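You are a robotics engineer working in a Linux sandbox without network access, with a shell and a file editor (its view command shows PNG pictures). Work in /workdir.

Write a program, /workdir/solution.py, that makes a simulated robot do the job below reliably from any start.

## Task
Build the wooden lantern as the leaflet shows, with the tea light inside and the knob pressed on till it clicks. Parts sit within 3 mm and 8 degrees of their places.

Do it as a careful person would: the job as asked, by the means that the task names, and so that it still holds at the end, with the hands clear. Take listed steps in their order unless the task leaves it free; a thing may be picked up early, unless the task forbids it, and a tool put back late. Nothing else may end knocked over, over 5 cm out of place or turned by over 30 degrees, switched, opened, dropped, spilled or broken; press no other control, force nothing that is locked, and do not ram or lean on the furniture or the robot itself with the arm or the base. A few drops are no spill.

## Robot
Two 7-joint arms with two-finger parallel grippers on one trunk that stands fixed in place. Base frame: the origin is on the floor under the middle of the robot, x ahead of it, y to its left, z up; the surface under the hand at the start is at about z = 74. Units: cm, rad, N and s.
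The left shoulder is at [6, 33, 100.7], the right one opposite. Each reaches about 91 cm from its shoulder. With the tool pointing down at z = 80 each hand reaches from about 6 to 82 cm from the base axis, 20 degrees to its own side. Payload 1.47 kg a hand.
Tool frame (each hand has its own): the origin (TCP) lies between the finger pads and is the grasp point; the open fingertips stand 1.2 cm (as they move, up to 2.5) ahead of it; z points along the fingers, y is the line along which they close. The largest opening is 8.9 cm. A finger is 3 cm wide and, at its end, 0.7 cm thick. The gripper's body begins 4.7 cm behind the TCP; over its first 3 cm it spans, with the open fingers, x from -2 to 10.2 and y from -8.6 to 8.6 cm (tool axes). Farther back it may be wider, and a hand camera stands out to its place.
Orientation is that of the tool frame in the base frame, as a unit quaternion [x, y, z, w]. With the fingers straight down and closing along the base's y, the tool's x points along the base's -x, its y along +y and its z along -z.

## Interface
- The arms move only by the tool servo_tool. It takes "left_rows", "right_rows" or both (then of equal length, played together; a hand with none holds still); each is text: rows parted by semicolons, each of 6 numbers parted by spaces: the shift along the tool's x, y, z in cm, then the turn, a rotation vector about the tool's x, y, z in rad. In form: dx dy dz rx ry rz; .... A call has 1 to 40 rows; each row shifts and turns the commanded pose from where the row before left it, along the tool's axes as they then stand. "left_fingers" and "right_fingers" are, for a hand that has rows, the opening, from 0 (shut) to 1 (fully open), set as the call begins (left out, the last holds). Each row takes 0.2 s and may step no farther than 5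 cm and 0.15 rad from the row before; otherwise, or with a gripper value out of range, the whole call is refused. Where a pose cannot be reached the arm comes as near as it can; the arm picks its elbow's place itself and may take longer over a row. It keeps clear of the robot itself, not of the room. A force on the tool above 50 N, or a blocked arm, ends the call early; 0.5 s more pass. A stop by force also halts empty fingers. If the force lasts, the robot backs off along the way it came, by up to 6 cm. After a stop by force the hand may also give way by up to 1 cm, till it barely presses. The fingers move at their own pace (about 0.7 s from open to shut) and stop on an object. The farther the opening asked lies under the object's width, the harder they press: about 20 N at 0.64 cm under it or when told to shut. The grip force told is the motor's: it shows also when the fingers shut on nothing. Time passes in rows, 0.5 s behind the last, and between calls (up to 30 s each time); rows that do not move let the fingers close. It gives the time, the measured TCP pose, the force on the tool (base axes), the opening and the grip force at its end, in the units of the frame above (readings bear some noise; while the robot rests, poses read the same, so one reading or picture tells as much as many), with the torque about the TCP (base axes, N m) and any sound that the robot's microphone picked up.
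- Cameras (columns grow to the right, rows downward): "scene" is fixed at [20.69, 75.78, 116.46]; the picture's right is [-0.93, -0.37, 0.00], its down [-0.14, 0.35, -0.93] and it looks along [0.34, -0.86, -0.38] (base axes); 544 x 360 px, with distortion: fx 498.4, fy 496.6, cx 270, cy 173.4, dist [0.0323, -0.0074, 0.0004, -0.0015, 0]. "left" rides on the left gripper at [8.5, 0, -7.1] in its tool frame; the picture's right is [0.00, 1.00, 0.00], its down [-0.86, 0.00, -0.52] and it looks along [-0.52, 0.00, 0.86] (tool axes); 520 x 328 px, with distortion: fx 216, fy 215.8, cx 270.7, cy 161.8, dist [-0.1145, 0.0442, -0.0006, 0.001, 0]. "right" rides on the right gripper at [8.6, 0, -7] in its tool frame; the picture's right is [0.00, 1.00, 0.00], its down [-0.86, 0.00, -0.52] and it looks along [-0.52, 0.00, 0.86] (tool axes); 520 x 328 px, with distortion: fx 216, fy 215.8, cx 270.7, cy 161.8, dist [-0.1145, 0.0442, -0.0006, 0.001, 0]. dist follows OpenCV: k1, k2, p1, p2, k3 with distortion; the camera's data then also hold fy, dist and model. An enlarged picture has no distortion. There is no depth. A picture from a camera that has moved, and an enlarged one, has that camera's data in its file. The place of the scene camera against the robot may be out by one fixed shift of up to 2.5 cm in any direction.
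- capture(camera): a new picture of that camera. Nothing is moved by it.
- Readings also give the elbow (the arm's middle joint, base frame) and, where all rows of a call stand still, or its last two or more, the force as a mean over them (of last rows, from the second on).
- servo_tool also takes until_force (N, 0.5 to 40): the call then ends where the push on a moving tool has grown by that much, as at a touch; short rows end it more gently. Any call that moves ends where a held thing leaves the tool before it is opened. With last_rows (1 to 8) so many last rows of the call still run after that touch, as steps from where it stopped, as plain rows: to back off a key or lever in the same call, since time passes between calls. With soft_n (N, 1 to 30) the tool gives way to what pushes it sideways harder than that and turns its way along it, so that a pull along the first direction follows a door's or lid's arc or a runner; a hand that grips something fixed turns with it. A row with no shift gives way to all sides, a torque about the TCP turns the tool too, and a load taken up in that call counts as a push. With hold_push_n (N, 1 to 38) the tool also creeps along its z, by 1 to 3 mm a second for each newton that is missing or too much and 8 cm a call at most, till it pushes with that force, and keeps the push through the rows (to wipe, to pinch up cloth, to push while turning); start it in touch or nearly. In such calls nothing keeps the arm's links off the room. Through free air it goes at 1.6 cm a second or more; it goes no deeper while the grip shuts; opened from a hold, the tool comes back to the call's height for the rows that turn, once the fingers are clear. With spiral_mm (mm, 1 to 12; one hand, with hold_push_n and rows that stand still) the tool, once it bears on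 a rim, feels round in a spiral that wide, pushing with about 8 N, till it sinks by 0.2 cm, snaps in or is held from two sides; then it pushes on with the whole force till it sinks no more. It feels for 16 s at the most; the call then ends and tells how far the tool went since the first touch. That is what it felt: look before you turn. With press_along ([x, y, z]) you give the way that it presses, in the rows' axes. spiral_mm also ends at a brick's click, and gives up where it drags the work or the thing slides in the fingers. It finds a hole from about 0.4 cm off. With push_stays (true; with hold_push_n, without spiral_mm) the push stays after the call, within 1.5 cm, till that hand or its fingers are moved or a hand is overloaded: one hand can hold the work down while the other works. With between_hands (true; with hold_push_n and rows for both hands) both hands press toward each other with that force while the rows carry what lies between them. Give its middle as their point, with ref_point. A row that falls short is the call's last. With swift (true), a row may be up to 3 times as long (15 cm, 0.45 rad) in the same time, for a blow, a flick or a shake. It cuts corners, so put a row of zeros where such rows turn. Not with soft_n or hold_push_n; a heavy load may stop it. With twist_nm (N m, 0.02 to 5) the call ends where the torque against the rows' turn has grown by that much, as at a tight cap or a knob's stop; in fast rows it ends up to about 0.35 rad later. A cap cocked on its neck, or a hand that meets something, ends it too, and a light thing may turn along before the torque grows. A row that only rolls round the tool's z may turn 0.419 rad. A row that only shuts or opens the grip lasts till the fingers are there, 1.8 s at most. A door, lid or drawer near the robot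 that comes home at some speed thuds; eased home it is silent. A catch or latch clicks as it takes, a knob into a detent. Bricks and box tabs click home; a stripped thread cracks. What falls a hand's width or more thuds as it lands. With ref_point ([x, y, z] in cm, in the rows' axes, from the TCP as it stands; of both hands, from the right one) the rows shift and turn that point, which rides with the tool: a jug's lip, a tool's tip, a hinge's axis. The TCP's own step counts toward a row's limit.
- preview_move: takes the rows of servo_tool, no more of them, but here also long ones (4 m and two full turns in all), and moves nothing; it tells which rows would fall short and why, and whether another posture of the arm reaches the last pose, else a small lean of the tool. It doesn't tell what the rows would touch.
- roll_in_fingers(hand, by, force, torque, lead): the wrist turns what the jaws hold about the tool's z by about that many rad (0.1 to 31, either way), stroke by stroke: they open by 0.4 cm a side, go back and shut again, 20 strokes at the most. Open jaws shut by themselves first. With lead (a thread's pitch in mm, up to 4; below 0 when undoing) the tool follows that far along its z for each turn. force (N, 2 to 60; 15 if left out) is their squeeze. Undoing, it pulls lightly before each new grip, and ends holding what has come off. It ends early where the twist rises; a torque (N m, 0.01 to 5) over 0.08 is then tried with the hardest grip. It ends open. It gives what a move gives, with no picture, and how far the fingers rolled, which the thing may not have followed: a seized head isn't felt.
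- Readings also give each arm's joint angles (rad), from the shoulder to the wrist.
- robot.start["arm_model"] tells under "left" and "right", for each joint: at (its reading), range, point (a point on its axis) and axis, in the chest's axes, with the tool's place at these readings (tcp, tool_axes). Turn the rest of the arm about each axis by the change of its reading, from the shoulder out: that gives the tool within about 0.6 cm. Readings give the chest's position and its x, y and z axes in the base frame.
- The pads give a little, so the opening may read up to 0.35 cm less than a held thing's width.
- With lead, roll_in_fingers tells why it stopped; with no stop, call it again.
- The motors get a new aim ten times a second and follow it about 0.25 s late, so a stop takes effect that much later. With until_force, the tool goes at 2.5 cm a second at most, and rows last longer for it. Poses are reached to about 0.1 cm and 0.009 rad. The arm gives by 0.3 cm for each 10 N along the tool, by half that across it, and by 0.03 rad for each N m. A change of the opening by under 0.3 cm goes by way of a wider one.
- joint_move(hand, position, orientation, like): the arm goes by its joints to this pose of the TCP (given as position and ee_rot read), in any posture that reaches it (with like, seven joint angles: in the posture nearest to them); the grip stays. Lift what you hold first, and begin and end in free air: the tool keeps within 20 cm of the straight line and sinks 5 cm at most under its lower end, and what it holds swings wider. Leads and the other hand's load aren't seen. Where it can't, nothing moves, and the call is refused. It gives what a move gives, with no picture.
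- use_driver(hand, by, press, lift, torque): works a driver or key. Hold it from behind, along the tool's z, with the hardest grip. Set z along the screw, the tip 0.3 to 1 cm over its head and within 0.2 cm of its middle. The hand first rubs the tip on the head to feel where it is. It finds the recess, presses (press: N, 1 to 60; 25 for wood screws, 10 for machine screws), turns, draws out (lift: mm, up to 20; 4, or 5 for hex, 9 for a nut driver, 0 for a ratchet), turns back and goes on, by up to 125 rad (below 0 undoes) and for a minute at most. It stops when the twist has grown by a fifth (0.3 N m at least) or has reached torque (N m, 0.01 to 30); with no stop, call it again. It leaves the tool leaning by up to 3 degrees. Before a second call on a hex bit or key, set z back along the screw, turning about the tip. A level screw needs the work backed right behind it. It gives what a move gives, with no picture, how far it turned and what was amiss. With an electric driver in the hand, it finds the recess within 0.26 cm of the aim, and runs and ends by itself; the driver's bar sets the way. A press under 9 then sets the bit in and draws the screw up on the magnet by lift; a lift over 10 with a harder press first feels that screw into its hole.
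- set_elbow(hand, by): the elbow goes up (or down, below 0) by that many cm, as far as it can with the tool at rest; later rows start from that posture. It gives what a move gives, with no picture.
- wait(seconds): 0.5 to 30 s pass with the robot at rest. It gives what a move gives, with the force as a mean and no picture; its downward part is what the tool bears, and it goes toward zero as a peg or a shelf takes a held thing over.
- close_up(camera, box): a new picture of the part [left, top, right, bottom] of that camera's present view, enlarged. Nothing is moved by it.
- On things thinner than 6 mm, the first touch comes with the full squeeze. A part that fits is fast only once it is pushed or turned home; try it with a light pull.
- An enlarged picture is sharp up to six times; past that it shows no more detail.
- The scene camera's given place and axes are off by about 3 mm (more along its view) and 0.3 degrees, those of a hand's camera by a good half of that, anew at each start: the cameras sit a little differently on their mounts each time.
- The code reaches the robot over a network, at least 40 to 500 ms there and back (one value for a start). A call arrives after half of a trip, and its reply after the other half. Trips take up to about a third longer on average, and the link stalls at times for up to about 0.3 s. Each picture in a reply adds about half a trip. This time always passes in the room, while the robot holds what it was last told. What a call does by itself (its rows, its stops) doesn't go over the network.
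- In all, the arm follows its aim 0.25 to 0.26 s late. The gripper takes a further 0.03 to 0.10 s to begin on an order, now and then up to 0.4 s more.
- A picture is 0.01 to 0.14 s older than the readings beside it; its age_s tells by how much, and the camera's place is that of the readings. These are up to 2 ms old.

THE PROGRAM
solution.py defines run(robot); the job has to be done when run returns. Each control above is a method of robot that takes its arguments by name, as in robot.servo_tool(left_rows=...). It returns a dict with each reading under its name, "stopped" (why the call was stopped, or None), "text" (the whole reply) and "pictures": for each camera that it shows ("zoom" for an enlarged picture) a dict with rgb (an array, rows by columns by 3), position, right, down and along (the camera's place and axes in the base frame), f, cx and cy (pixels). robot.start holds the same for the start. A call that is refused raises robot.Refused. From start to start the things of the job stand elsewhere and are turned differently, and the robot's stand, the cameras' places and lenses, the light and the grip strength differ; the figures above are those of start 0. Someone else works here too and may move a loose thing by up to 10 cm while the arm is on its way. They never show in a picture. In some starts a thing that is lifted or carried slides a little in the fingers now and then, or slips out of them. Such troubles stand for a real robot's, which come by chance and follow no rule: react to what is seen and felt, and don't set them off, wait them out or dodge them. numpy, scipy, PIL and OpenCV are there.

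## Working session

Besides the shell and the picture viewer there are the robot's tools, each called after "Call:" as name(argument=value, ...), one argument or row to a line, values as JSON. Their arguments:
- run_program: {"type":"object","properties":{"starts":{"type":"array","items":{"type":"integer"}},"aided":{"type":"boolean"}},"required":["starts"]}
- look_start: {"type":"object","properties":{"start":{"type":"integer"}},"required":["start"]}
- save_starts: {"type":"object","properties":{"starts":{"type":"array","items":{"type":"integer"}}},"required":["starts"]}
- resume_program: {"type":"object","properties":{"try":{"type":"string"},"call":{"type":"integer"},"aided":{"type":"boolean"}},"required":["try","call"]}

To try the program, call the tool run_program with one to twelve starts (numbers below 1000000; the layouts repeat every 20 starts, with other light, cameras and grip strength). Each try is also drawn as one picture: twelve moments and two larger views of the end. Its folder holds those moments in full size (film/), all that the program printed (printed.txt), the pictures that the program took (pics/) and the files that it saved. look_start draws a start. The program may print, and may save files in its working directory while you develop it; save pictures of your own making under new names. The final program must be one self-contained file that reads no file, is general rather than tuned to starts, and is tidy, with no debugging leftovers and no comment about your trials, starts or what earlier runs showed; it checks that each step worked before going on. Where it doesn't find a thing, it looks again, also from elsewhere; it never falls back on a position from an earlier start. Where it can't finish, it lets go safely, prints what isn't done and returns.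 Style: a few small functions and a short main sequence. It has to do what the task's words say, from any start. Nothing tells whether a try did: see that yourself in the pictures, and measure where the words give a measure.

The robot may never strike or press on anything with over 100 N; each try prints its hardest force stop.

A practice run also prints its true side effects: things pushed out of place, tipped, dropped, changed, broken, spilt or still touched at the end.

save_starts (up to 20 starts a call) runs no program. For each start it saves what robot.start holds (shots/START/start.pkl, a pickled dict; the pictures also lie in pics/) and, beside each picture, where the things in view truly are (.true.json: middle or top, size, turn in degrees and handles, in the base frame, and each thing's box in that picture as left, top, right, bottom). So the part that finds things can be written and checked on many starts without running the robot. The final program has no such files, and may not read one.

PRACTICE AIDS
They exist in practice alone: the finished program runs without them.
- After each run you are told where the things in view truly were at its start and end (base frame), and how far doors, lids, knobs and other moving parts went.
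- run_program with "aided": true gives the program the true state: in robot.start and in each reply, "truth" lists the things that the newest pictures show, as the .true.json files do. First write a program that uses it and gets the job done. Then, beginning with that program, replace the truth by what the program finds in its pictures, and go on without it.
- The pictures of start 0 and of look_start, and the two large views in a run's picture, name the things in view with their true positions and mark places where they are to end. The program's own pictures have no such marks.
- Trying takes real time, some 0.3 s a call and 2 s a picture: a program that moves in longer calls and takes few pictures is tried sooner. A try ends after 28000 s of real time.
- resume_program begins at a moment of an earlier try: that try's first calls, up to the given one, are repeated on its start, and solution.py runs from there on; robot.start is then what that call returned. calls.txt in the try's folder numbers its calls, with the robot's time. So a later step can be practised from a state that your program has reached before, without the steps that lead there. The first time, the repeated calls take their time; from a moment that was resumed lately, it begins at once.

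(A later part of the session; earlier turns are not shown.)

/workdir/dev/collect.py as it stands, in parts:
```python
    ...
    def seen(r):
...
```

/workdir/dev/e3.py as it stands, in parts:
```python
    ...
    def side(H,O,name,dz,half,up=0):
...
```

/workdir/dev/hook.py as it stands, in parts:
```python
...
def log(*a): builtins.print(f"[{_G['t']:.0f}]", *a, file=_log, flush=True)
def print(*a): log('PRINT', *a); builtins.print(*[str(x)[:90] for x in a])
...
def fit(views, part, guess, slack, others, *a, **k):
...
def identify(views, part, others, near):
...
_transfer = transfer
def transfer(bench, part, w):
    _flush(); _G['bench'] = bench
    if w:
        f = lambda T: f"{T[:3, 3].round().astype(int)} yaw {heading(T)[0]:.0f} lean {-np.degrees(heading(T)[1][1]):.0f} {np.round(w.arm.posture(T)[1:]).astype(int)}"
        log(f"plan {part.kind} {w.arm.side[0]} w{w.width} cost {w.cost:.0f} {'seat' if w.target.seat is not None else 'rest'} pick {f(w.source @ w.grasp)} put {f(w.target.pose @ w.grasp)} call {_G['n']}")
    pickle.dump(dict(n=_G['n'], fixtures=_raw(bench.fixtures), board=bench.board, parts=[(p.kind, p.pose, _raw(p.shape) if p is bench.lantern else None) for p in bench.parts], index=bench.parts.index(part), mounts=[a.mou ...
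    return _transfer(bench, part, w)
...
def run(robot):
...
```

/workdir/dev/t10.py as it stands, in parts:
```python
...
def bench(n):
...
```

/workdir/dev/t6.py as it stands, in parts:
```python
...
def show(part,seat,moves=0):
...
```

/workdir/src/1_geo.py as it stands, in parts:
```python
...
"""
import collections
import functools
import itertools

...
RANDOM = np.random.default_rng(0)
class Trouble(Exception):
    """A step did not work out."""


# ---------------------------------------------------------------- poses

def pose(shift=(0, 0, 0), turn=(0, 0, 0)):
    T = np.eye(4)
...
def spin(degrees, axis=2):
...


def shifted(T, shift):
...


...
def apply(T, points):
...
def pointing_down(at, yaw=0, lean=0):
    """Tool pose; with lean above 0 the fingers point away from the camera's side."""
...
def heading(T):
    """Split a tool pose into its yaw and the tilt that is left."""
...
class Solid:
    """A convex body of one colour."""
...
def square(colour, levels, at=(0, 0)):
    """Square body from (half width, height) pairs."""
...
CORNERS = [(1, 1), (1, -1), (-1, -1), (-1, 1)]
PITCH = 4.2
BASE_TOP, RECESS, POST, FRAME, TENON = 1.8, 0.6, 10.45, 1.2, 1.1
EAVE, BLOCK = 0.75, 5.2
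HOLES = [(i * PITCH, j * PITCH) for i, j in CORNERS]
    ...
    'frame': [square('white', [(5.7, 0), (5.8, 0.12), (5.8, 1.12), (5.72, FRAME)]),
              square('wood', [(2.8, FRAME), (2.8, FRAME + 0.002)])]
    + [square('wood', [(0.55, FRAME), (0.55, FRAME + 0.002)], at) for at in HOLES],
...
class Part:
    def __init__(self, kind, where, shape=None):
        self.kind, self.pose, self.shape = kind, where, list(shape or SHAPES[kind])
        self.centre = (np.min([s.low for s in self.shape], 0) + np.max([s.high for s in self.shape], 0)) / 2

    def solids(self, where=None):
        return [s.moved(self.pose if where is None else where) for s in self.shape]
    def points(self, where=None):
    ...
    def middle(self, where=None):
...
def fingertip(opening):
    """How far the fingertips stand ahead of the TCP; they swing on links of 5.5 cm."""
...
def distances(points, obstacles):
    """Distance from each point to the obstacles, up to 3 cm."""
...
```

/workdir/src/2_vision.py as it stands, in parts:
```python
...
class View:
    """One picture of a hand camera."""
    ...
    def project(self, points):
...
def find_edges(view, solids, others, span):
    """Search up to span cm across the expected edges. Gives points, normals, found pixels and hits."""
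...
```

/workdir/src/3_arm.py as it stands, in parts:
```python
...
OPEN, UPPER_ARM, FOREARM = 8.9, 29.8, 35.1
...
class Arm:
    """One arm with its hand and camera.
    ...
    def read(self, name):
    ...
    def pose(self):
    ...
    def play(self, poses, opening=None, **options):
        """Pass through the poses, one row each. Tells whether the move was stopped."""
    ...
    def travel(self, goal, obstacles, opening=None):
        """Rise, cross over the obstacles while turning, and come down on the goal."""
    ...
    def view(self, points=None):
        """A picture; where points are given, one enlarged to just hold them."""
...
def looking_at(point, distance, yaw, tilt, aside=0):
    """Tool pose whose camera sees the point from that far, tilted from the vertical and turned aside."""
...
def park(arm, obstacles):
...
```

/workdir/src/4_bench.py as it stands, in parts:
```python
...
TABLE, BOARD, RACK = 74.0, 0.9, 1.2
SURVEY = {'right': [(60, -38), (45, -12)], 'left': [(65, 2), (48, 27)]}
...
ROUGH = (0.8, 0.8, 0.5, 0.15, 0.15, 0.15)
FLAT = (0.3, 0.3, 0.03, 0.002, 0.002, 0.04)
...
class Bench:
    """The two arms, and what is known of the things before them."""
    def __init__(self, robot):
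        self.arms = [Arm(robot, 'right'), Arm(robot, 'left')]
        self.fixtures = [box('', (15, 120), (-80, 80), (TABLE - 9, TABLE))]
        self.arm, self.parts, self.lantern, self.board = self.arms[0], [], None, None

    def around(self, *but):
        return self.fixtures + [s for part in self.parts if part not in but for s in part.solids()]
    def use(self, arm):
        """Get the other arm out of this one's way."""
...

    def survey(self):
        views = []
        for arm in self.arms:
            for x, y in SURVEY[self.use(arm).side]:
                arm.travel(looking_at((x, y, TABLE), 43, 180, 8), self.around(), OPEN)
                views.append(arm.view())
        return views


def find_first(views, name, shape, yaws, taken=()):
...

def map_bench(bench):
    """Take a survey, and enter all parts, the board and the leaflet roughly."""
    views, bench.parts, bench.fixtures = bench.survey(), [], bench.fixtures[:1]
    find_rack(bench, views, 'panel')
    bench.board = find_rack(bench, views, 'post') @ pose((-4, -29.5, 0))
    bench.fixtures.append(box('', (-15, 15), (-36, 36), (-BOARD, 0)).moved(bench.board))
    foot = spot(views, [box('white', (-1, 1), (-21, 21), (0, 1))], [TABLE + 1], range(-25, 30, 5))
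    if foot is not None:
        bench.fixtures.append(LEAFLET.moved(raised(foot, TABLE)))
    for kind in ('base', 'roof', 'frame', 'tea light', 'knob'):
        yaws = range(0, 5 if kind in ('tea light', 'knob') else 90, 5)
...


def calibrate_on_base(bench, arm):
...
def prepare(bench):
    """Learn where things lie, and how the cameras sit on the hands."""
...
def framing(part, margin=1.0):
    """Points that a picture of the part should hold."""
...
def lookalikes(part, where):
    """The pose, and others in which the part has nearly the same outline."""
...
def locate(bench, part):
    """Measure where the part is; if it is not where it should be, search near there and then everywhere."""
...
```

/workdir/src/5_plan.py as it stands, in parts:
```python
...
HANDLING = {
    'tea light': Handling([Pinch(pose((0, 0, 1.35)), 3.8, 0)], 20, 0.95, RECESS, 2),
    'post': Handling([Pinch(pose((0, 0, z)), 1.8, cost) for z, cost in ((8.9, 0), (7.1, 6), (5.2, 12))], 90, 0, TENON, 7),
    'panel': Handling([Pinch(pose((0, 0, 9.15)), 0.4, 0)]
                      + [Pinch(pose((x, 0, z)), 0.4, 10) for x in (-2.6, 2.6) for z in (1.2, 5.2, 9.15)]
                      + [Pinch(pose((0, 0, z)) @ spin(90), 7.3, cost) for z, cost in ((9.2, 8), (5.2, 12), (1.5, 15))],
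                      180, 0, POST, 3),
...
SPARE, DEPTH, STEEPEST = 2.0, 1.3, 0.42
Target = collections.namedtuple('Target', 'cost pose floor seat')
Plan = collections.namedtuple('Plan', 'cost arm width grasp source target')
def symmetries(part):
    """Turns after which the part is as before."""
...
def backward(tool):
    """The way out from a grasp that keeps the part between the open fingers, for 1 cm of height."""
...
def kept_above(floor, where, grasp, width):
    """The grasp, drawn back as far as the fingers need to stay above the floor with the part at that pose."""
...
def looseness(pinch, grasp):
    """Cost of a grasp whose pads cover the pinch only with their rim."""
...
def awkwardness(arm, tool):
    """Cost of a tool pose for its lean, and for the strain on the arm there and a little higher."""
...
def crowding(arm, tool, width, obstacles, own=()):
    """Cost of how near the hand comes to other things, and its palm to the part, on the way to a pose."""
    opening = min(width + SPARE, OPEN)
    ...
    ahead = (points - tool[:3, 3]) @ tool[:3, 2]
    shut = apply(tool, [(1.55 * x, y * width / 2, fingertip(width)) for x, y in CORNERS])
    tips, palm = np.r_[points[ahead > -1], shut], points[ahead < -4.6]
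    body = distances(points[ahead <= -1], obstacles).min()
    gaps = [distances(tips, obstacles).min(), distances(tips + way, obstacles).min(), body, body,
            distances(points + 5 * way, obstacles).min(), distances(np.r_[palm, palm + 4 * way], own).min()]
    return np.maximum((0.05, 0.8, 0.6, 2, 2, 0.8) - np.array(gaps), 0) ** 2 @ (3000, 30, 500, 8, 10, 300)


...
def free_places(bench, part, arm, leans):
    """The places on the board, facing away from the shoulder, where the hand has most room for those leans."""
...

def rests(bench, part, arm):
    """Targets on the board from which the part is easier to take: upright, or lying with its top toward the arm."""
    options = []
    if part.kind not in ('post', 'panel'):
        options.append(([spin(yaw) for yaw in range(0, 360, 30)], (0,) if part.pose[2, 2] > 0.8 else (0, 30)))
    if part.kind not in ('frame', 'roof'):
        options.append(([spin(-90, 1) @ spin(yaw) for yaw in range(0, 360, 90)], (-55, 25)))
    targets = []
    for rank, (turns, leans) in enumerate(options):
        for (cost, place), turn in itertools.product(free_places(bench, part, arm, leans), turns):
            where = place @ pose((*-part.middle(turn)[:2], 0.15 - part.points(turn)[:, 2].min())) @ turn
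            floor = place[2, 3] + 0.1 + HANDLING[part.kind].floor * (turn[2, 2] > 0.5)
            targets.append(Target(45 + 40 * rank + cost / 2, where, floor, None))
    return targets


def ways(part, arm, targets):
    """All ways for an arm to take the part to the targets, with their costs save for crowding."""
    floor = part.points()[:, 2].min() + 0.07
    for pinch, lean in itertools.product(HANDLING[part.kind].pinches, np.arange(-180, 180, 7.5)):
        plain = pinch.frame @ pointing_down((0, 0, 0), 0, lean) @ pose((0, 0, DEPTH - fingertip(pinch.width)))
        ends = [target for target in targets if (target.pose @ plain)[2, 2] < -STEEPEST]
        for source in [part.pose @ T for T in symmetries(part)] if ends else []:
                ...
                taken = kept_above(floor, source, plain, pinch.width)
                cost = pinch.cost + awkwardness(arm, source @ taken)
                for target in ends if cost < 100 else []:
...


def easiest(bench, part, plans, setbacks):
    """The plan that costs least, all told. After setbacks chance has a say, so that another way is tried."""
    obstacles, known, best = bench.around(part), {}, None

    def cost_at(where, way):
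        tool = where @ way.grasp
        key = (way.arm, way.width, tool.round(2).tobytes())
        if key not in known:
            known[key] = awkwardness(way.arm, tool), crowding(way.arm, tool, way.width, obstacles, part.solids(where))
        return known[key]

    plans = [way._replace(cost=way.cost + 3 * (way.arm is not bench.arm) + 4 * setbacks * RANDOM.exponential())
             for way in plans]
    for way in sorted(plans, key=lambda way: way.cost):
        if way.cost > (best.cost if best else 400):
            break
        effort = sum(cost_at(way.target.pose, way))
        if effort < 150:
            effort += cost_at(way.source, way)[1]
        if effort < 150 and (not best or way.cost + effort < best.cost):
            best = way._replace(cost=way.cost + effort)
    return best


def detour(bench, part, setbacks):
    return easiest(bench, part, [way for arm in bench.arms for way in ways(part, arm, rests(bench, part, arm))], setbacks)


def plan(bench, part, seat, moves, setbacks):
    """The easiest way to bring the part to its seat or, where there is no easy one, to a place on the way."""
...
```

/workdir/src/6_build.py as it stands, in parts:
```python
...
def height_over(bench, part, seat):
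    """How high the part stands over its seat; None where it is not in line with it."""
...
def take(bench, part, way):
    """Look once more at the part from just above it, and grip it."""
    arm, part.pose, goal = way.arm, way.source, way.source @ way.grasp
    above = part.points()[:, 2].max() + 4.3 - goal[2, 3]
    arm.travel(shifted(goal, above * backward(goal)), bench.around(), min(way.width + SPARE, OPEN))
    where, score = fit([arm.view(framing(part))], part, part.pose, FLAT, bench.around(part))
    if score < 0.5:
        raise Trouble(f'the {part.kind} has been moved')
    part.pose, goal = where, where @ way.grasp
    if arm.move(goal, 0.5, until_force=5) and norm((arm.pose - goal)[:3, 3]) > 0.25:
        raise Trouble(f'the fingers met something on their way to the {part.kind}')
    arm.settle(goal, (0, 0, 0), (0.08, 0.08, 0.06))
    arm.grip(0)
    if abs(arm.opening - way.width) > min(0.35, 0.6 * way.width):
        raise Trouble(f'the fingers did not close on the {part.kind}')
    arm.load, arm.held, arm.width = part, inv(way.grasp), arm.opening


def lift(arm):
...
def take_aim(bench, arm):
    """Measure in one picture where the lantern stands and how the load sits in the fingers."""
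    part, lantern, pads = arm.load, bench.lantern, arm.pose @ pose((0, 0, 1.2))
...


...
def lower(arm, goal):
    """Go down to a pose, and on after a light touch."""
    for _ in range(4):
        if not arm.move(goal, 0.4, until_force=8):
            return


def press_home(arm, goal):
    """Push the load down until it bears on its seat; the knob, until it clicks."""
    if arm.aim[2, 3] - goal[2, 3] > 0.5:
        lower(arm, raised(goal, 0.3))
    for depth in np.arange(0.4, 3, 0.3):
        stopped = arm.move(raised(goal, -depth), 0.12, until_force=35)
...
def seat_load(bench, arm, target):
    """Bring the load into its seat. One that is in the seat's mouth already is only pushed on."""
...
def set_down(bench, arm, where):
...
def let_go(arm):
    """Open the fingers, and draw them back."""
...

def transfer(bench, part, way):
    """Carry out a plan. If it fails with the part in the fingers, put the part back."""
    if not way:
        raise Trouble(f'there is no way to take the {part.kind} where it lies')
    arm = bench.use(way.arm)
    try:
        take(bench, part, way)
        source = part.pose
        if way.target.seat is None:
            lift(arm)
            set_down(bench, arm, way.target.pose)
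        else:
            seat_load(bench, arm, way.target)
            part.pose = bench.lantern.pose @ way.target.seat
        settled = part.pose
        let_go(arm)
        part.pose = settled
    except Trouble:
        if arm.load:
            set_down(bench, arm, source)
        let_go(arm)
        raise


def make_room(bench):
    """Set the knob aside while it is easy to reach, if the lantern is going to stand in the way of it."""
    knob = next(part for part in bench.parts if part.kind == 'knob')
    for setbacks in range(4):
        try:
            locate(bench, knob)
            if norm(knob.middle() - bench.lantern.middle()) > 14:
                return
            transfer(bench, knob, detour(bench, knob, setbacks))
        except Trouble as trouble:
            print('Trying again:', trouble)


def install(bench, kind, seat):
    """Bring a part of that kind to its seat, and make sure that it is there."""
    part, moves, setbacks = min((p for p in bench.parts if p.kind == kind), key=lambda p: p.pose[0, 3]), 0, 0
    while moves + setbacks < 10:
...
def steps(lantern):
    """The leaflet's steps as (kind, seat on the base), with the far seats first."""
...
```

```bash
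cd /workdir; cat > dev/off.py <<'E'
import sys, pickle, glob, numpy as np, cv2, time
sys.path.insert(0,'/workdir/dev')
from mont import mont
for f in sorted(glob.glob('/workdir/src/[0-9]_*.py')): exec(compile(open(f).read(),f,'exec'))
np.set_printoptions(precision=2,suppress=True,linewidth=170)
class FakeArm:
    def __init__(s,side): s.side=side; s.mount_error=np.eye(4)
def cook(raw): return [Solid(c,p,pl.astype(float)) for c,p,pl in raw]
def mkview(d):
    a=FakeArm(d['side']); a.pose,a.opening,a.mount_error=d['tool'],5,d['mount']
    p=dict(d['picture']); p['rgb']=cv2.imdecode(p['rgb'],1); v=View(a,p); v.hand=cook(d['hand']); return v
def records(run,name='fits'):
    f=open(f'/workdir/runs/{run}/{name}.pkl','rb')
    while True:
        try: yield pickle.load(f)
        except EOFError: return
def rec(run,i):
    for j,r in enumerate(records(run)):
        if j==i: return unpack(r)
def unpack(r):
    r['views']=[mkview(v) for v in r['views']]; r['part']=Part(r['kind'],r['guess'],cook(r['shape'])); r['others']=cook(r['others']); return r
def draw(view,solids,others=(),span=0.1,k=1):
    im=np.ascontiguousarray(view.picture['rgb'][:,:,::-1]); im=cv2.resize(im,None,fx=k,fy=k)
    p,n,f,h=find_edges(view,solids,list(others),span); e=view.project(p)
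    for a,b,c,m in zip(e,f,h,n):
        ok=c and abs((a-b)@m)<1+view.f/800
        cv2.circle(im,tuple(((a+.5)*k*16-8).astype(int)),24,(0,255,0) if ok else (0,255,255) if c else (0,0,255),-1,cv2.LINE_AA,4)
    return im
def state(run,i):
    s=list(records(run,'states'))[i]
    class R: start=pickle.load(open(f"/workdir/shots/{int(run.split('start')[1])%20}/start.pkl",'rb'))
    b=Bench(R); b.fixtures=cook(s['fixtures']); b.board=s['board']
    b.parts=[Part(k,T,cook(sh) if sh else None) for k,T,sh in s['parts']]; b.lantern=next(p for p in b.parts if p.kind=='base')
    return b,b.parts[s['index']]
def desc(w):
    if not w: return 'none'
    f=lambda T: f"{T[:3,3].round(1)} yaw {heading(T)[0]:.0f} lean {-np.degrees(heading(T)[1][1]):.0f}"
    return f"{w.arm.side[0]} w{w.width} cost {w.cost:.0f} {'seat' if w.target.seat is not None else 'rest'} pick {f(w.source@w.grasp)} put {f(w.target.pose@w.grasp)}"
E
cat dev/mont.py; cat > dev/show.py <<'E'
# usage: show.py out run:fit[:view] ...
from off import *
ims=[]
for a in sys.argv[2:]:
    a=a.split(':'); r=rec(a[0],int(a[1]))
    for v in r['views'] if len(a)<3 else [r['views'][int(a[2])]]:
        im=draw(v,r['part'].solids(r['where']),r['others']); ims.append(cv2.resize(im,(520,328),interpolation=cv2.INTER_AREA))
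while len(ims)%2: ims.append(ims[0]*0)
cv2.imwrite('/workdir/v/'+sys.argv[1]+'.png',np.vstack([np.hstack(ims[i:i+2]) for i in range(0,len(ims),2)]))
E
grep -h "take_aim base.*s=0.[0-4]" runs/01[56]_start*/log.txt /dev/null | cut -c1-150; grep "take_aim base.*s=0.[0-4]" runs/01[56]_start*/log.txt | cut -c1-50; grep " take .*s=0.[0-5]" runs/01[156]_start*/log.txt | grep -v 016_start4 | cut -c1-170
```

```text
import sys, cv2, numpy as np
def mont(out, files, cols=2, scale=1.0, rot=False):
    ims=[cv2.imread(f) if isinstance(f,str) else f for f in files]
    if rot: ims=[i[::-1,::-1].copy() for i in ims]
    if scale!=1: ims=[cv2.resize(i,None,fx=scale,fy=scale,interpolation=cv2.INTER_CUBIC if scale>1 else cv2.INTER_AREA) for i in ims]
    h=max(i.shape[0] for i in ims); w=max(i.shape[1] for i in ims)
    rows=(len(ims)+cols-1)//cols
    o=np.zeros((rows*h,cols*w,3),np.uint8)
    for k,i in enumerate(ims): o[k//cols*h:k//cols*h+i.shape[0],k%cols*w:k%cols*w+i.shape[1]]=i
    cv2.imwrite(out,o)
if __name__=='__main__':
    a=sys.argv
    mont(a[1],a[5:],int(a[2]),float(a[3]),a[4]=='r')
[692]  fit#69 call 413 take_aim base r s=0.32 d=[0.02 0.02 0.  ] [-0.  -0.   0.2] at [64.88  3.44 75.76] tilt 0 err [-0.02 -0.06 -0.04] tyaw -90.0 tti
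[740]  fit#74 call 437 take_aim base r s=0.33 d=[0.15 0.   0.  ] [-0.   0.   0.1] at [64.92  3.48 75.77] tilt 0 err [ 0.02 -0.02 -0.03] tyaw -90.0 tti
[652]  fit#73 call 398 take_aim base r s=0.34 d=[ 0.01  0.02 -0.  ] [-0.   0.   0.1] at [59.93  3.5  75.86] tilt 0 err [0.03 0.1  0.06] tyaw -90.0 tti
runs/016_start10/log.txt:[692]  fit#69 call 413 ta
runs/016_start10/log.txt:[740]  fit#74 call 437 ta
runs/016_start19/log.txt:[652]  fit#73 call 398 ta
runs/011_start1/log.txt:[488]  fit#48 call 315 take frame r s=0.08 d=[-0.   -0.05  0.02] [-0.  -0.   0.1] at [ 58.46 -17.41  75.52] err [7.06 0.59 0.02] tyaw -86.0 ttilt 
runs/011_start6/log.txt:[558]  fit#48 call 324 take frame r s=0.11 d=[-0.78  0.29 -0.03] [-0.   0.  -0.8] at [ 67.48 -20.92  75.48] err [-1.42  4.98 -0.02] tyaw -76.0 tti
runs/015_start16/log.txt:[781]  fit#71 call 389 take knob r s=0.00 d=[0. 0. 0.] [ 0. -0.  0.] at [ 50.42 -31.2   76.19] tilt 0 err [ 1.52 -5.   -0.01] tyaw 39.0 ttilt 0
runs/016_start15/log.txt:[756]  fit#67 call 435 take frame r s=0.08 d=[-0.53 -0.03 -0.02] [ 0.  -0.  -0.6] at [ 67.91 -17.51  75.48] tilt 0 err [-0.59  6.49 -0.02] tyaw -
```

```bash
cd /workdir/dev; python3 show.py a 016_start4:36 016_start4:52 016_start10:69 016_start19:73 016_start15:67 016_start4:53
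```

```text
(no output)
```

View /workdir/v/a.png

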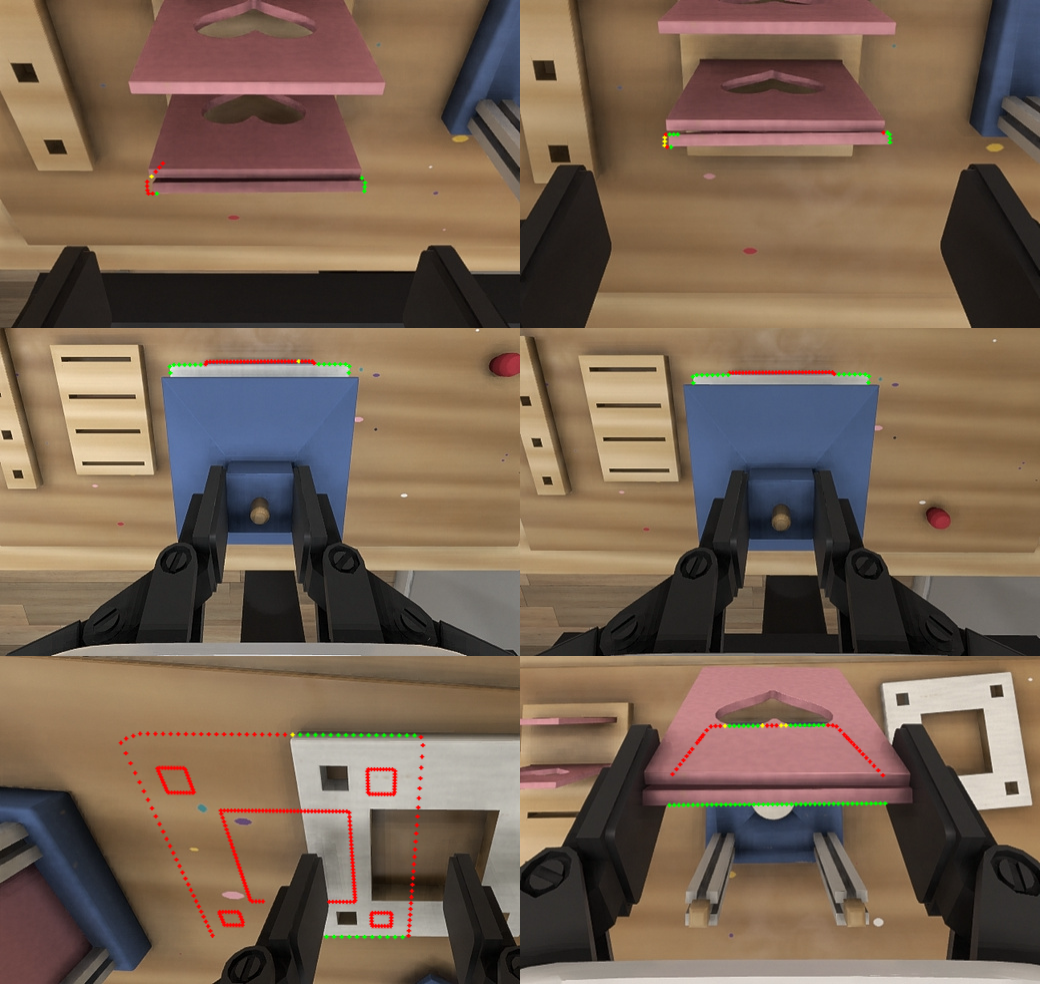

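```bash
cd /workdir; grep -h SOUND runs/01[156]_start*/log.txt | sed 's/^\[[0-9]*\]//; s/ [0-9]* / /' | sort | uniq -c; grep -h "left the tool" runs/01[156]_start*/log.txt | cut -c1-110
python3 - <<'E'
import re
def sub(f,a,b):
    s=open('/workdir/src/'+f).read(); assert s.count(a)==1,(f,a,s.count(a)); open('/workdir/src/'+f,'w').write(s.replace(a,b))
sub('1_geo.py',"""              square('wood', [(2.8, FRAME), (2.8, FRAME + 0.002)])]""","""              square('wood', [(2.8, FRAME), (2.8, FRAME + 0.002)]), square('wood', [(5.7, -0.002), (5.7, 0)])]""")
sub('1_geo.py',"""        self.centre = (np.min([s.low for s in self.shape], 0) + np.max([s.high for s in self.shape], 0)) / 2
""","""        self.centre = (np.min([s.low for s in self.shape], 0) + np.max([s.high for s in self.shape], 0)) / 2
        self.doubted_at, self.put_off = np.zeros(3), 0
""")
sub('5_plan.py',"""    shut = apply(tool, [(1.55 * x, y * width / 2, fingertip(width)) for x, y in CORNERS])
""","""    shut = apply(tool, [(1.55 * x, y * width / 2, fingertip(width)) for x, y in CORNERS])
    between = apply(tool, PADS * (1, max(width / 2 - 0.3, 0), 1) + (0, 0, fingertip(width)))
""")
sub('5_plan.py',"""distances(np.r_[palm, palm + 4 * way], own).min()]
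    return np.maximum((0.05, 0.8, 0.6, 2, 2, 0.8) - np.array(gaps), 0) ** 2 @ (3000, 30, 500, 8, 10, 300)""","""distances(np.r_[palm, palm + 4 * way], own).min()]
    cost = np.maximum((0.05, 0.8, 0.6, 2, 2, 0.8) - np.array(gaps), 0) ** 2 @ (3000, 30, 500, 8, 10, 300)
    return cost + 500 * (distances(between, obstacles).min() < -0.05)""")
sub('5_plan.py',"""Target = collections""","""PADS = np.array(list(itertools.product(np.linspace(-1.8, 1.8, 15), (-1, 1), np.linspace(-4.5, 0, 16))))
Target = collections""")
E
cd dev; cat > t11.py <<'E'
from off import *
b,p=state('016_start4',6); print(p.kind,p.middle())
seat=[s for k,s in steps(b.lantern) if k=='panel'][0]
for sb in (0,1,2):
    t=time.time(); print(desc(plan(b,p,seat,0,sb)),time.time()-t)
print(desc(detour(b,p,0)))
r=rec('016_start15',67)
for j,r in enumerate(records('016_start15')):
    if r['name']=='identify':
        r=unpack(r); part=Part('frame',r['guess']); w,s=identify(r['views'],part,r['others'],part.middle(r['where'])); print(j,w[2,2],s,part.middle(w),r['truth'][0]['centre'])
        for T in lookalikes(part,w): print(fit(r['views'],part,T,ROUGH,r['others'])[1])
E
python3 t11.py
```

```text
      5   SOUND ['heard: snap'] ['heard']
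      2   SOUND ['heard: thud'] ['heard']
      1   SOUND snap 424 press_home/seat_load/transfer
      1   SOUND snap 462 press_home/seat_load/transfer
      1   SOUND snap 466 press_home/seat_load/transfer
      1   SOUND snap 475 press_home/seat_load/transfer
      2   SOUND snap 480 press_home/seat_load/transfer
      1   SOUND snap 490 press_home/seat_load/transfer
      1   SOUND snap 499 press_home/seat_load/transfer
      1   SOUND snap 506 press_home/seat_load/transfer
      1   SOUND snap 507 press_home/seat_load/transfer
      1   SOUND snap 519 press_home/seat_load/transfer
      1   SOUND snap 525 press_home/seat_load/transfer
      1   SOUND thud 135 travel/enter/seat_load
      1   SOUND thud 217 travel/enter/seat_load
      1   SOUND thud 385 travel/enter/seat_load
[198]   stop 120 servo_tool stopped in row 10 (left hand): the held thing left the tool; the commanded pose is
<run_path>.Trouble: the left arm was stopped on its way: stopped in row 10 (left hand): the held thing left th
[483]   stop 301 servo_tool stopped in row 16 (right hand): the held thing left the tool; the commanded pose i
<run_path>.Trouble: the right arm was stopped on its way: stopped in row 16 (right hand): the held thing left 
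[716]   stop 403 travel/enter/seat_load [37.18, -25.15, 96.33] [0.0, 0.0, -0.1] stopped in row 8 (right hand):
[262]   stop 151 travel/enter/seat_load [48.38, 29.97, 98.97] [-0.1, -1.0, 0.2] stopped in row 7 (left hand): 
[644]   stop 385 travel/enter/seat_load [49.97, 10.53, 100.58] [-0.2, -1.9, 0.5] stopped in row 12 (left hand)
[696]   stop 422 travel/enter/seat_load [72.99, -26.99, 84.61] [-0.7, 0.5, 0.3] stopped in row 3 (right hand):
[378]   stop 235 travel/enter/seat_load [45.63, 18.15, 98.39] [0.0, -0.4, 0.8] stopped in row 9 (left hand): t
[362]   stop 217 travel/enter/seat_load [50.09, 2.24, 99.07] [-0.6, -1.4, 0.2] stopped in row 14 (left hand): 
[256]   stop 135 travel/enter/seat_load [53.61, 7.7, 99.19] [-0.3, -0.6, -0.2] stopped in row 10 (left hand): 
panel [46.17 20.91 81.09]
l w7.3 cost 194 rest pick [44.6 20.9 82.1] yaw 0 lean 48 put [36.5 -5.5 77.1] yaw 128 lean -15 12.434915542602539
l w7.3 cost 198 rest pick [44.6 20.9 82.1] yaw 0 lean 48 put [36.5 -5.5 77.1] yaw 128 lean -15 12.699034214019775
l w7.3 cost 217 rest pick [44.7 20.9 81.9] yaw 0 lean 56 put [36.6 30.4 77. ] yaw 175 lean -7 12.903449058532715
l w7.3 cost 194 rest pick [44.6 20.9 82.1] yaw 0 lean 48 put [36.5 -5.5 77.1] yaw 128 lean -15
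69 0.9999951541816595 0.8098604826546003 [ 68.4  -23.97  75.4 ] [68.5, -24.0, 75.5]
0.8098604826546003
0.7014199572067691
```

```bash
cd /workdir; python3 - <<'E'
def sub(f,a,b):
    s=open('/workdir/src/'+f).read(); assert s.count(a)==1,(f,a,s.count(a)); open('/workdir/src/'+f,'w').write(s.replace(a,b))
sub('5_plan.py',"""for z, cost in ((9.2, 8), (5.2, 12), (1.5, 15))],""","""for z, cost in ((9.2, 8), (7.4, 9), (5.2, 12), (1.5, 15))],""")
sub('5_plan.py',"""    for pinch, lean in itertools.product(HANDLING[part.kind].pinches, np.arange(-180, 180, 7.5)):
        plain = pinch.frame @ pointing_down((0, 0, 0), 0, lean) @ pose((0, 0, DEPTH - fingertip(pinch.width)))
""","""    for pinch, lean, side in itertools.product(HANDLING[part.kind].pinches, np.arange(-180, 180, 7.5), sides):
        plain = pinch.frame @ pointing_down((0, 0, 0), 0, lean) @ pose((side, 0, DEPTH - fingertip(pinch.width)))
""")
sub('5_plan.py',"cost = pinch.cost + awkwardness(arm, source @ taken)","cost = pinch.cost + 8 * abs(side) + awkwardness(arm, source @ taken)")
sub('5_plan.py',"""    floor = part.points()[:, 2].min() + 0.07
""","""    floor, sides = part.points()[:, 2].min() + 0.07, (0, -0.8, 0.8) if part.kind in ('post', 'panel') else (0,)
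""")
E
cd dev; cat > t11.py <<'E'
from off import *
for run,i in (('016_start4',6),('016_start4',5),('016_start4',1)):
    b,p=state(run,i); print(p.kind,p.middle())
    seat=[s for k,s in steps(b.lantern) if k==p.kind][0]
    t=time.time(); print(desc(plan(b,p,seat,0,0)),time.time()-t)
E
python3 t11.py; grep -h -A12 "left the tool" ../runs/016_start{0,7,8,19}/log.txt | grep -E "plan|identify .* near|take_aim [pfr]" | cut -c1-170
```

```text
panel [46.17 20.91 81.09]
r w7.3 cost 162 rest pick [44.1 20.9 81.6] yaw 0 lean 33 put [ 51.9 -23.6  77.3] yaw 192 lean -30 32.712066411972046
panel [43.89 21.06 80.1 ]
l w0.4 cost 9 seat pick [43.9 21.1 85.2] yaw 90 lean 0 put [54.   3.5 87. ] yaw 89 lean 0 1.4604847431182861
post [42.38 33.02 81.3 ]
l w1.8 cost 3 seat pick [42.4 33.  86.2] yaw 180 lean -0 put [54.2 -0.7 86.8] yaw 180 lean -0 0.6671748161315918
[288] identify post near [48.42 29.98 94.1 ] s=0.70 at [47.76 33.05 81.28] z [ 0.01 -0.02 -1.  ] err [ 0.16  0.05 -0.02] tyaw -90.0 ttilt 0 cpu 3
[301] plan post l w1.8 cost 2 seat pick [48 33 86] yaw 181 lean -0 [36  0  0 44  0] put [54  8 87] yaw 90 lean 0 [ 48 -28   0  52 -63] call 172
[325]  fit#25 call 185 take_aim post l s=0.66 d=[ 0.13  0.06 -0.1 ] [ 1.3 -0.   0. ] at [54.54  8.02 84.68] tilt 2 err [ 0.14 -0.08 -0.12] tyaw 180.0 ttilt 0 of 15 first 
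[338]  fit#27 call 198 take_aim post l s=0.69 d=[ 0.03 -0.01 -0.04] [-0.  0.  0.] at [54.42  7.72 84.69] tilt 0 err [ 0.22 -0.08 -0.11] tyaw 180.0 ttilt 1 of 15 first 0.6
[667] identify panel near [49.98 10.57 95.45] s=0.83 at [53.21 13.96 80.9 ] z [ 0.   -0.35  0.94] err [0.11 0.06 0.  ] tyaw -90.0 ttilt 20 cpu 2
[681] plan panel l w0.4 cost 9 seat pick [53 12 86] yaw -90 lean -13 [ 48 -28  10  58 126] put [46  3 87] yaw 90 lean 7 [ 46 -39   5  56 -47] call 406
[703]  fit#68 call 419 take_aim panel l s=1.00 d=[0.16 0.07 0.06] [ 0.4 -0.   0. ] at [46.15  3.35 94.12] tilt 0 err [0.15 0.05 0.02] tyaw 90.0 ttilt 0
[386] identify post near [50.08  2.26 94.2 ] s=0.67 at [52.98 10.25 82.45] z [ 0.04  0.1  -0.99] err [-0.22  0.25 -0.15] tyaw -131.0 ttilt 6 cpu 2
[399] plan post l w1.8 cost 9 seat pick [53 10 87] yaw 229 lean 9 [ 47 -23   8  56  66] put [46 -7 87] yaw -90 lean 15 [ 46 -42  12  39 121] call 237
[415]  fit#36 call 247 take_aim post l s=0.89 d=[-0.1   0.16 -0.08] [ 0.7 -0.   0. ] at [45.71 -7.27 84.65] tilt 1 err [-0.09  0.13 -0.15] tyaw -90.0 ttilt 0
[284] identify post near [53.91  7.69 94.36] s=0.70 at [53.47 19.45 75.97] z [ 0.39  0.9  -0.2 ] err [ 0.17 -0.15 -0.03] tyaw 90.0 ttilt 101 cpu 3
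[298] plan post l w1.8 cost 36 seat pick [55 24 77] yaw 66 lean -56 [  52    9   37   80 -150] put [ 57 -12  86] yaw -0 lean 45 [ 51 -48  48  34 -93] call 157
[319]  fit#21 call 167 take_aim post l s=0.85 d=[ 0.02 -0.05 -0.22] [ 0.1  0.7 -0. ] at [ 59.29 -12.3   84.64] tilt 1 err [ 0.19 -0.1  -0.16] tyaw -179.0 ttilt 1
[708] plan roof r w3.0 cost 7 seat pick [ 73 -27  81] yaw 159 lean -12 [ 56   7   9  45 -35] put [60  3 94] yaw -90 lean -23 [55 28 18 56 73] call 428
[725]  fit#79 call 441 take_aim roof r s=0.97 d=[-0.01  0.07  0.05] [-0.1 -0.   0. ] at [59.88  3.65 93.38] tilt 0 err [-0.02  0.05  0.18] tyaw 0.0 ttilt 0
[752] plan knob r w2.48 cost 1 seat pick [ 47 -17  78] yaw 207 lean -8 [33 21  1 20  8] put [60  3 96] yaw 220 lean -8 [57 34  1 63  7] call 457
```

```bash
cd /workdir/dev; cat > t12.py <<'E'
from off import *
b,p=state('016_start4',6); obs=b.around(p); print(p.pose, [q.middle() for q in b.parts if q.kind=='panel'])
def parts(arm,tool,width,obstacles,own):
    opening = min(width + SPARE, OPEN)
    points, way = arm.body(tool, opening), backward(tool)
    ahead = (points - tool[:3, 3]) @ tool[:3, 2]
    shut = apply(tool, [(1.55 * x, y * width / 2, fingertip(width)) for x, y in CORNERS])
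    between = apply(tool, PADS * (1, max(width / 2 - 0.3, 0), 1) + (0, 0, fingertip(width)))
    tips, palm = np.r_[points[ahead > -1], shut], points[ahead < -4.6]
    body = distances(points[ahead <= -1], obstacles).min()
    return np.array([distances(tips, obstacles).min(), distances(tips + way, obstacles).min(), body, distances(points + 5 * way, obstacles).min(), distances(np.r_[palm, palm + 4 * way], own).min(),distances(between, obstacles).min()])
out=[]; arm=b.arms[1]
for pinch in HANDLING['panel'].pinches:
  for lean in np.arange(-90,91,7.5):
    for side in (0,-.8,.8):
      plain = pinch.frame @ pointing_down((0, 0, 0), 0, lean) @ pose((side, 0, DEPTH - fingertip(pinch.width)))
      for k,T in enumerate(symmetries(p)):
        src=p.pose@T; tool=src@plain
        if tool[2,2]>-STEEPEST: continue
        g=kept_above(p.points()[:,2].min()+.07,src,plain,pinch.width); tool=src@g
        out.append((crowding(arm,tool,pinch.width,obs,p.solids(src)),awkwardness(arm,tool),looseness(pinch,g),pinch.width,pinch.frame[:3,3],lean,side,k,tool,src))
out.sort(key=lambda o:sum(o[:3]))
for o in out[:14]: print(np.round(o[:4],1),*o[4:8],o[8][:3,2],parts(arm,o[8],o[3],obs,p.solids(o[9])))
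E
python3 t12.py
```

```text
[[ 0.01  0.89  0.45 43.82]
 [-1.    0.01  0.   20.9 ]
 [-0.   -0.45  0.89 76.48]
 [ 0.    0.    0.    1.  ]] [array([46.17, 20.91, 81.09]), array([47.66, 20.76, 80.07]), array([51.66, 20.81, 80.07]), array([55.65, 20.86, 80.07])]
[ 0.8 10.8  0.2  7.3] [0.  0.  1.5] -67.5 -0.8 1 [ 0.65  0.   -0.76] [0.37 1.37 1.72 1.86 2.05 0.21]
[ 0.  12.3  0.   7.3] [0.  0.  1.5] 45.0 0.8 0 [ 0.31  0.   -0.95] [0.37 1.37 2.58 1.97 3.   0.29]
[6.2 7.8 0.1 7.3] [0.  0.  1.5] -60.0 -0.8 1 [ 0.54  0.   -0.84] [0.37 1.37 1.13 1.88 1.17 0.23]
[ 0.2 15.9  0.   7.3] [0.  0.  1.5] -75.0 -0.8 1 [ 0.74  0.   -0.67] [0.37 1.37 2.28 1.86 3.   0.18]
[7.5 8.9 0.  7.3] [0.  0.  1.5] -67.5 0 1 [ 0.65  0.   -0.76] [0.37 0.9  1.5  1.26 1.66 0.21]
[ 4.4 14.   0.   7.3] [0.  0.  1.5] -75.0 0 1 [ 0.74  0.   -0.67] [0.37 0.92 2.01 1.33 2.82 0.18]
[ 0.1 18.7  0.   7.3] [0.  0.  1.5] -82.5 -0.8 1 [ 0.82  0.   -0.57] [0.37 1.37 1.99 1.88 3.   0.16]
[ 2.  16.9  0.   7.3] [0.  0.  1.5] 37.5 0.8 0 [ 0.18  0.   -0.98] [0.37 1.37 1.5  2.04 2.55 0.32]
[ 6.3 12.9  0.   7.3] [0.  0.  1.5] 45.0 0 0 [ 0.31  0.   -0.95] [0.37 1.05 1.87 1.22 2.87 0.29]
[ 3.2 17.   0.   7.3] [0.  0.  1.5] -82.5 0 1 [ 0.82  0.   -0.57] [0.37 0.98 1.99 1.43 3.   0.16]
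[15.6  6.1  0.   7.3] [0.  0.  1.5] -60.0 0 1 [ 0.54  0.   -0.84] [0.37 0.92 0.91 1.22 0.97 0.23]
[ 8.3 17.8  0.   7.3] [0.  0.  1.5] 37.5 0 0 [ 0.18  0.   -0.98] [0.37 1.16 1.41 1.26 1.85 0.32]
[12.7 15.5  0.   7.3] [0.  0.  1.5] -82.5 0.8 1 [ 0.82  0.   -0.57] [0.37 0.52 1.99 0.98 3.   0.16]
[ 1.  28.7  0.   7.3] [0.  0.  1.5] -90.0 -0.8 1 [ 0.89  0.01 -0.45] [0.37 1.37 1.67 1.92 3.   0.14]
```

```bash
cd /workdir; python3 - <<'E'
s=open('src/5_plan.py').read()
a=s.index('def rests('); b=s.index('def ways(')
s=s[:a]+'''def rests(bench, part, arm):
    """Targets on the board from which the part is easier to take: upright, or lying, best with its top toward the arm."""
    options, upright = [], part.pose[2, 2] > 0.8
    if part.kind not in ('post', 'panel'):
        options.append(([(0, spin(yaw)) for yaw in range(0, 360, 30)], (0,) if upright else (0, 30)))
    if part.kind not in ('frame', 'roof'):
        rolls = range(90, 360, 180 if part.kind == 'panel' else 90)
        lying = [(abs(yaw) / 6, spin(yaw) @ spin(-90, 1) @ spin(roll)) for yaw in (0, 90, -90, 180) for roll in rolls]
        options.append((lying, (-55, 25)))
    targets, gap = [], 0.7 if part.kind == 'panel' else 0.15
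    for rank, (turns, leans) in enumerate(options):
        for (cost, place), (extra, turn) in itertools.product(free_places(bench, part, arm, leans), turns):
            where = place @ pose((*-part.middle(turn)[:2], gap - part.points(turn)[:, 2].min())) @ turn
            floor = place[2, 3] + 0.1 + HANDLING[part.kind].floor * (turn[2, 2] > 0.5)
            targets.append(Target(45 + 40 * rank + cost / 2 + extra, where, floor, None))
    return targets


'''+s[b:]
a=s.index('def easiest('); b=s.index('def detour(')
s=s[:a]+'''def easiest(bench, part, plans, setbacks):
    """The plan that costs least, all told. After setbacks chance has a say, so that another way is tried."""
    obstacles, known, best = bench.around(part), {}, None

    def crowding_at(where, way):
        tool = where @ way.grasp
        key = (way.arm, way.width, tool.round(2).tobytes())
        if key not in known:
            known[key] = crowding(way.arm, tool, way.width, obstacles, part.solids(where))
        return known[key]

    plans = [way._replace(cost=way.cost + 3 * (way.arm is not bench.arm) + 4 * setbacks * RANDOM.exponential())
             for way in plans]
    for way in sorted(plans, key=lambda way: way.cost):
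        limit = min(best.cost if best else 400, way.cost + 150)
        if way.cost > limit:
            break
        cost = way.cost + awkwardness(way.arm, way.target.pose @ way.grasp)
        for where in (way.source, way.target.pose):
            cost += crowding_at(where, way) if cost < limit else 0
        if cost < limit:
            best = way._replace(cost=cost)
    return best


'''+s[b:]
open('src/5_plan.py','w').write(s)
E
cd dev; python3 t11.py; cat >> t12.py <<'E'
for a in b.arms: print([(round(c),T[:2,3]) for c,T in free_places(b,p,a,(-55,25))])
E
python3 t12.py | tail -2
```

```text
panel [46.17 20.91 81.09]
l w7.3 cost 133 rest pick [43.8 20.9 78.9] yaw 180 lean -56 put [39.  -3.8 77. ] yaw 38 lean 7 13.01286244392395
panel [43.89 21.06 80.1 ]
l w0.4 cost 9 seat pick [43.9 21.1 85.2] yaw 90 lean 0 put [54.   3.5 87. ] yaw 89 lean 0 1.484097957611084
post [42.38 33.02 81.3 ]
l w1.8 cost 3 seat pick [42.4 33.  86.2] yaw 180 lean -0 put [54.2 -0.7 86.8] yaw 180 lean -0 0.6692395210266113
[(55, array([36.65, 15.35])), (58, array([ 51.52, -23.7 ])), (70, array([36.66, 18.35]))]
[(72, array([36.58, -5.65])), (103, array([36.7 , 30.35])), (104, array([36.71, 33.35]))]
```

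```bash
cd /workdir; python3 - <<'E'
def sub(f,a,b):
    s=open('/workdir/src/'+f).read(); assert s.count(a)==1,(f,a,s.count(a)); open('/workdir/src/'+f,'w').write(s.replace(a,b))
sub('1_geo.py','''    """A step did not work out."""
''','''    """A step did not work out."""


class LanternMoved(Trouble):
    """The lantern is not where it was last seen."""
''')
sub('6_build.py','''    """Look once more at the part from just above it, and grip it."""
''','''    """Look once more at the part from just above it, and grip it.

    Where that look disagrees twice with the same closer examination, the part is taken to be hidden from there.
    """
''')
sub('6_build.py','''    if score < 0.5:
        raise Trouble(f'the {part.kind} has been moved')
    part.pose, goal = where, where @ way.grasp
''','''    if score > 0.5:
        part.pose, goal = where, where @ way.grasp
    elif norm(part.middle() - part.doubted_at) > 0.5:
        part.doubted_at = part.middle()
        raise Trouble(f'the {part.kind} is not where it was')
''')
sub('6_build.py','''    """Measure in one picture where the lantern stands and how the load sits in the fingers."""''','''    """Measure how the load sits in the fingers and where the lantern stands; step back if the load hides it."""''')
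sub('6_build.py','''    if score < 0.5:
        raise Trouble('the lantern has been moved')
    lantern.pose = where
''','''    if score < 0.5:
        hover = arm.aim
        arm.travel(shifted(hover, (*-5 * hover[:2, 0], 3)), bench.around(part))
        where, score = fit([arm.view(framing(lantern))], lantern, lantern.pose, FLAT, bench.around(lantern))
        if score < 0.5:
            raise LanternMoved('the lantern is not where it was')
        arm.travel(hover, bench.around(part))
    lantern.pose = where
''')
s=open('src/6_build.py').read()
a=s.index('def transfer(')
s=s[:a]+'''def transfer(bench, part, way):
    """Carry out a plan. If it fails with the part in the fingers, put the part back."""
    arm, source = bench.use(way.arm), way.source
    try:
        take(bench, part, way)
        source = part.pose
        if way.target.seat is None:
            lift(arm)
            set_down(bench, arm, way.target.pose)
        else:
            seat_load(bench, arm, way.target)
            part.pose = bench.lantern.pose @ way.target.seat
    except (Trouble, arm.robot.Refused):
        if arm.load:
            set_down(bench, arm, source)
        raise
    finally:
        let_go(arm)


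# ---------------------------------------------------------------- the job

def make_room(bench):
    """Set the knob aside while it is easy to reach, if the lantern is going to stand in the way of it."""
    knob = next(part for part in bench.parts if part.kind == 'knob')
    for setbacks in range(4):
        try:
            locate(bench, knob)
            way = norm(knob.middle() - bench.lantern.middle()) < 14 and detour(bench, knob, setbacks)
            if not way:
                return
            transfer(bench, knob, way)
        except (Trouble, bench.robot.Refused) as trouble:
            print('Trying again:', trouble)


def is_home(bench, part, seat):
    height = height_over(bench, part, seat)
    return height is not None and height < 0.25 and (part.kind != 'knob' or any('snap' in a.heard for a in bench.arms))


def install(bench, kind, seat):
    """Bring a part of that kind to its seat, and make sure that it is there. One that is hard to take waits its turn."""
    def next_part():
        return min((p for p in bench.parts if p.kind == kind), key=lambda p: (p.put_off, p.pose[0, 3]))

    part, moves, setbacks, lantern_moved = next_part(), 0, 0, False
    while moves + setbacks < 14:
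        try:
            if lantern_moved:
                locate(bench, bench.lantern)
                lantern_moved = False
            locate(bench, part)
            if is_home(bench, part, seat):
                bench.parts.remove(part)
                bench.lantern.shape += part.solids(seat)
                return
            way = plan(bench, part, seat, moves, setbacks)
            if not way:
                part.put_off += 1
                part = next_part()
                raise Trouble(f'there is no way to take the {kind} where it lies')
            transfer(bench, part, way)
            moves += 1
        except (Trouble, bench.robot.Refused) as trouble:
            print('Trying again:', trouble)
            setbacks, lantern_moved = setbacks + 1, lantern_moved or isinstance(trouble, LanternMoved)
    raise Trouble(f'the {kind} could not be put in')


def steps(lantern):
    """The leaflet's steps as (kind, seat on the base), with the far seats first."""
    def far_first(seats):
        return sorted(seats, key=lambda T: -norm((lantern.pose @ T)[:2, 3] - (0, 33)))

    deck = BASE_TOP + POST
    return ([('tea light', pose((0, 0, BASE_TOP - RECESS)))]
            + [('post', T) for T in far_first(pose((x, y, BASE_TOP)) for x, y in HOLES)]
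            + [('panel', T) for T in far_first(spin(yaw) @ pose((0, PITCH, BASE_TOP)) for yaw in range(0, 360, 90))]
            + [('frame', pose((0, 0, deck))), ('roof', pose((0, 0, deck + FRAME - EAVE))),
               ('knob', pose((0, 0, deck + FRAME - EAVE + BLOCK)))])


def run(robot):
    bench = Bench(robot)
    try:
        prepare(bench)
        make_room(bench)
        for kind, seat in steps(bench.lantern):
            install(bench, kind, seat)
        print('The lantern is built.')
    except (Trouble, robot.Refused) as trouble:
        left = [part.kind for part in bench.parts if part is not bench.lantern]
        print(f'Not done: {trouble}. Not in place:', ', '.join(left) or 'all parts')
    for arm in bench.arms:
        with contextlib.suppress(Trouble, robot.Refused):
            park(arm, bench.around())
'''
open('src/6_build.py','w').write(s)
sub('1_geo.py','import collections\n','import collections\nimport contextlib\n')
sub('4_bench.py',"self.arms = [Arm(robot, 'right'), Arm(robot, 'left')]","self.robot, self.arms = robot, [Arm(robot, 'right'), Arm(robot, 'left')]")
sub('4_bench.py','''    def survey(self):
        views = []
        for arm in self.arms:
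            for x, y in SURVEY[self.use(arm).side]:
                arm.travel(looking_at((x, y, TABLE), 43, 180, 8), self.around(), OPEN)
                views.append(arm.view())
        return views
''','''    def survey(self):
        """Pictures of the whole bench from above, each time from somewhere else."""
        views, (ahead, aside) = [], next(self.standpoints)
        for arm in self.arms:
            for x, y in SURVEY[self.use(arm).side]:
                arm.travel(looking_at((x + ahead, y + aside, TABLE), 43, 180, 8), self.around(), OPEN)
                views.append(arm.view())
        return views
''')
sub('4_bench.py','''self.board = self.arms[0], [], None, None
''','''self.board = self.arms[0], [], None, None
        self.standpoints = itertools.cycle([(0, 0), (3, -6), (-3, 6)])
''')
sub('4_bench.py','''    map_bench(bench)
    for arm in reversed(bench.arms):
        calibrate_on_base(bench, bench.use(arm))
''','''    for _ in range(4):
        try:
            map_bench(bench)
            for arm in reversed(bench.arms):
                calibrate_on_base(bench, bench.use(arm))
            return
        except (Trouble, bench.robot.Refused) as trouble:
            print('Looking again:', trouble)
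    raise Trouble('the kit could not be made out')
''')
E
cat > dev/drop.py <<'E'


# ======== dev: let go of things on purpose, to exercise the recovery
_P = {'tea light': 0.6, 'post': 0.3, 'panel': 0.4, 'frame': 0.6, 'roof': 0.6, 'knob': 0.6}
_glide = Arm.glide
def glide(self, poses, opening=None):
    if '_R' not in _G: _G['_R'] = np.random.default_rng(int(self.robot.start['pictures']['scene']['rgb'].sum()))
    R = _G['_R']
    if self.load and sys._getframe(1).f_code.co_name == 'travel' and len(poses) > 4 and not hasattr(self.load, 'dropped'):
        self.load.dropped = 1
        if R.random() < _P[self.load.kind]:
            path = np.cumsum([0] + [norm(a[:3, 3] - b[:3, 3]) for a, b in zip(poses, poses[1:])])
            k = max(1, min(int(np.searchsorted(path, R.uniform(0.1, 0.95) * path[-1])), len(poses) - 2))
            _glide(self, poses[:k]); load, self.load = self.load, None
            self.play(poses[k:k + 2], min(self.opening + 0.8, OPEN)); self.load = load
            log('DROP', load.kind, load.middle(self.pose @ self.held))
            self.play([self.aim], 0)
            return _glide(self, poses[k + 2:] or [self.aim])
    _glide(self, poses, opening)
Arm.glide = glide
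_install = install
def install(bench, kind, seat):
    try: _install(bench, kind, seat)
    except Trouble as t:
        log('FAILED', kind)
        if kind not in ('tea light', 'panel'): raise
        p = max((p for p in bench.parts if p.kind == kind), key=lambda p: (p.put_off, hasattr(p, 'dropped'))); p.put_off = 999
E
./mk.sh dev/hook.py dev/drop.py
```

```text
(no output)
```

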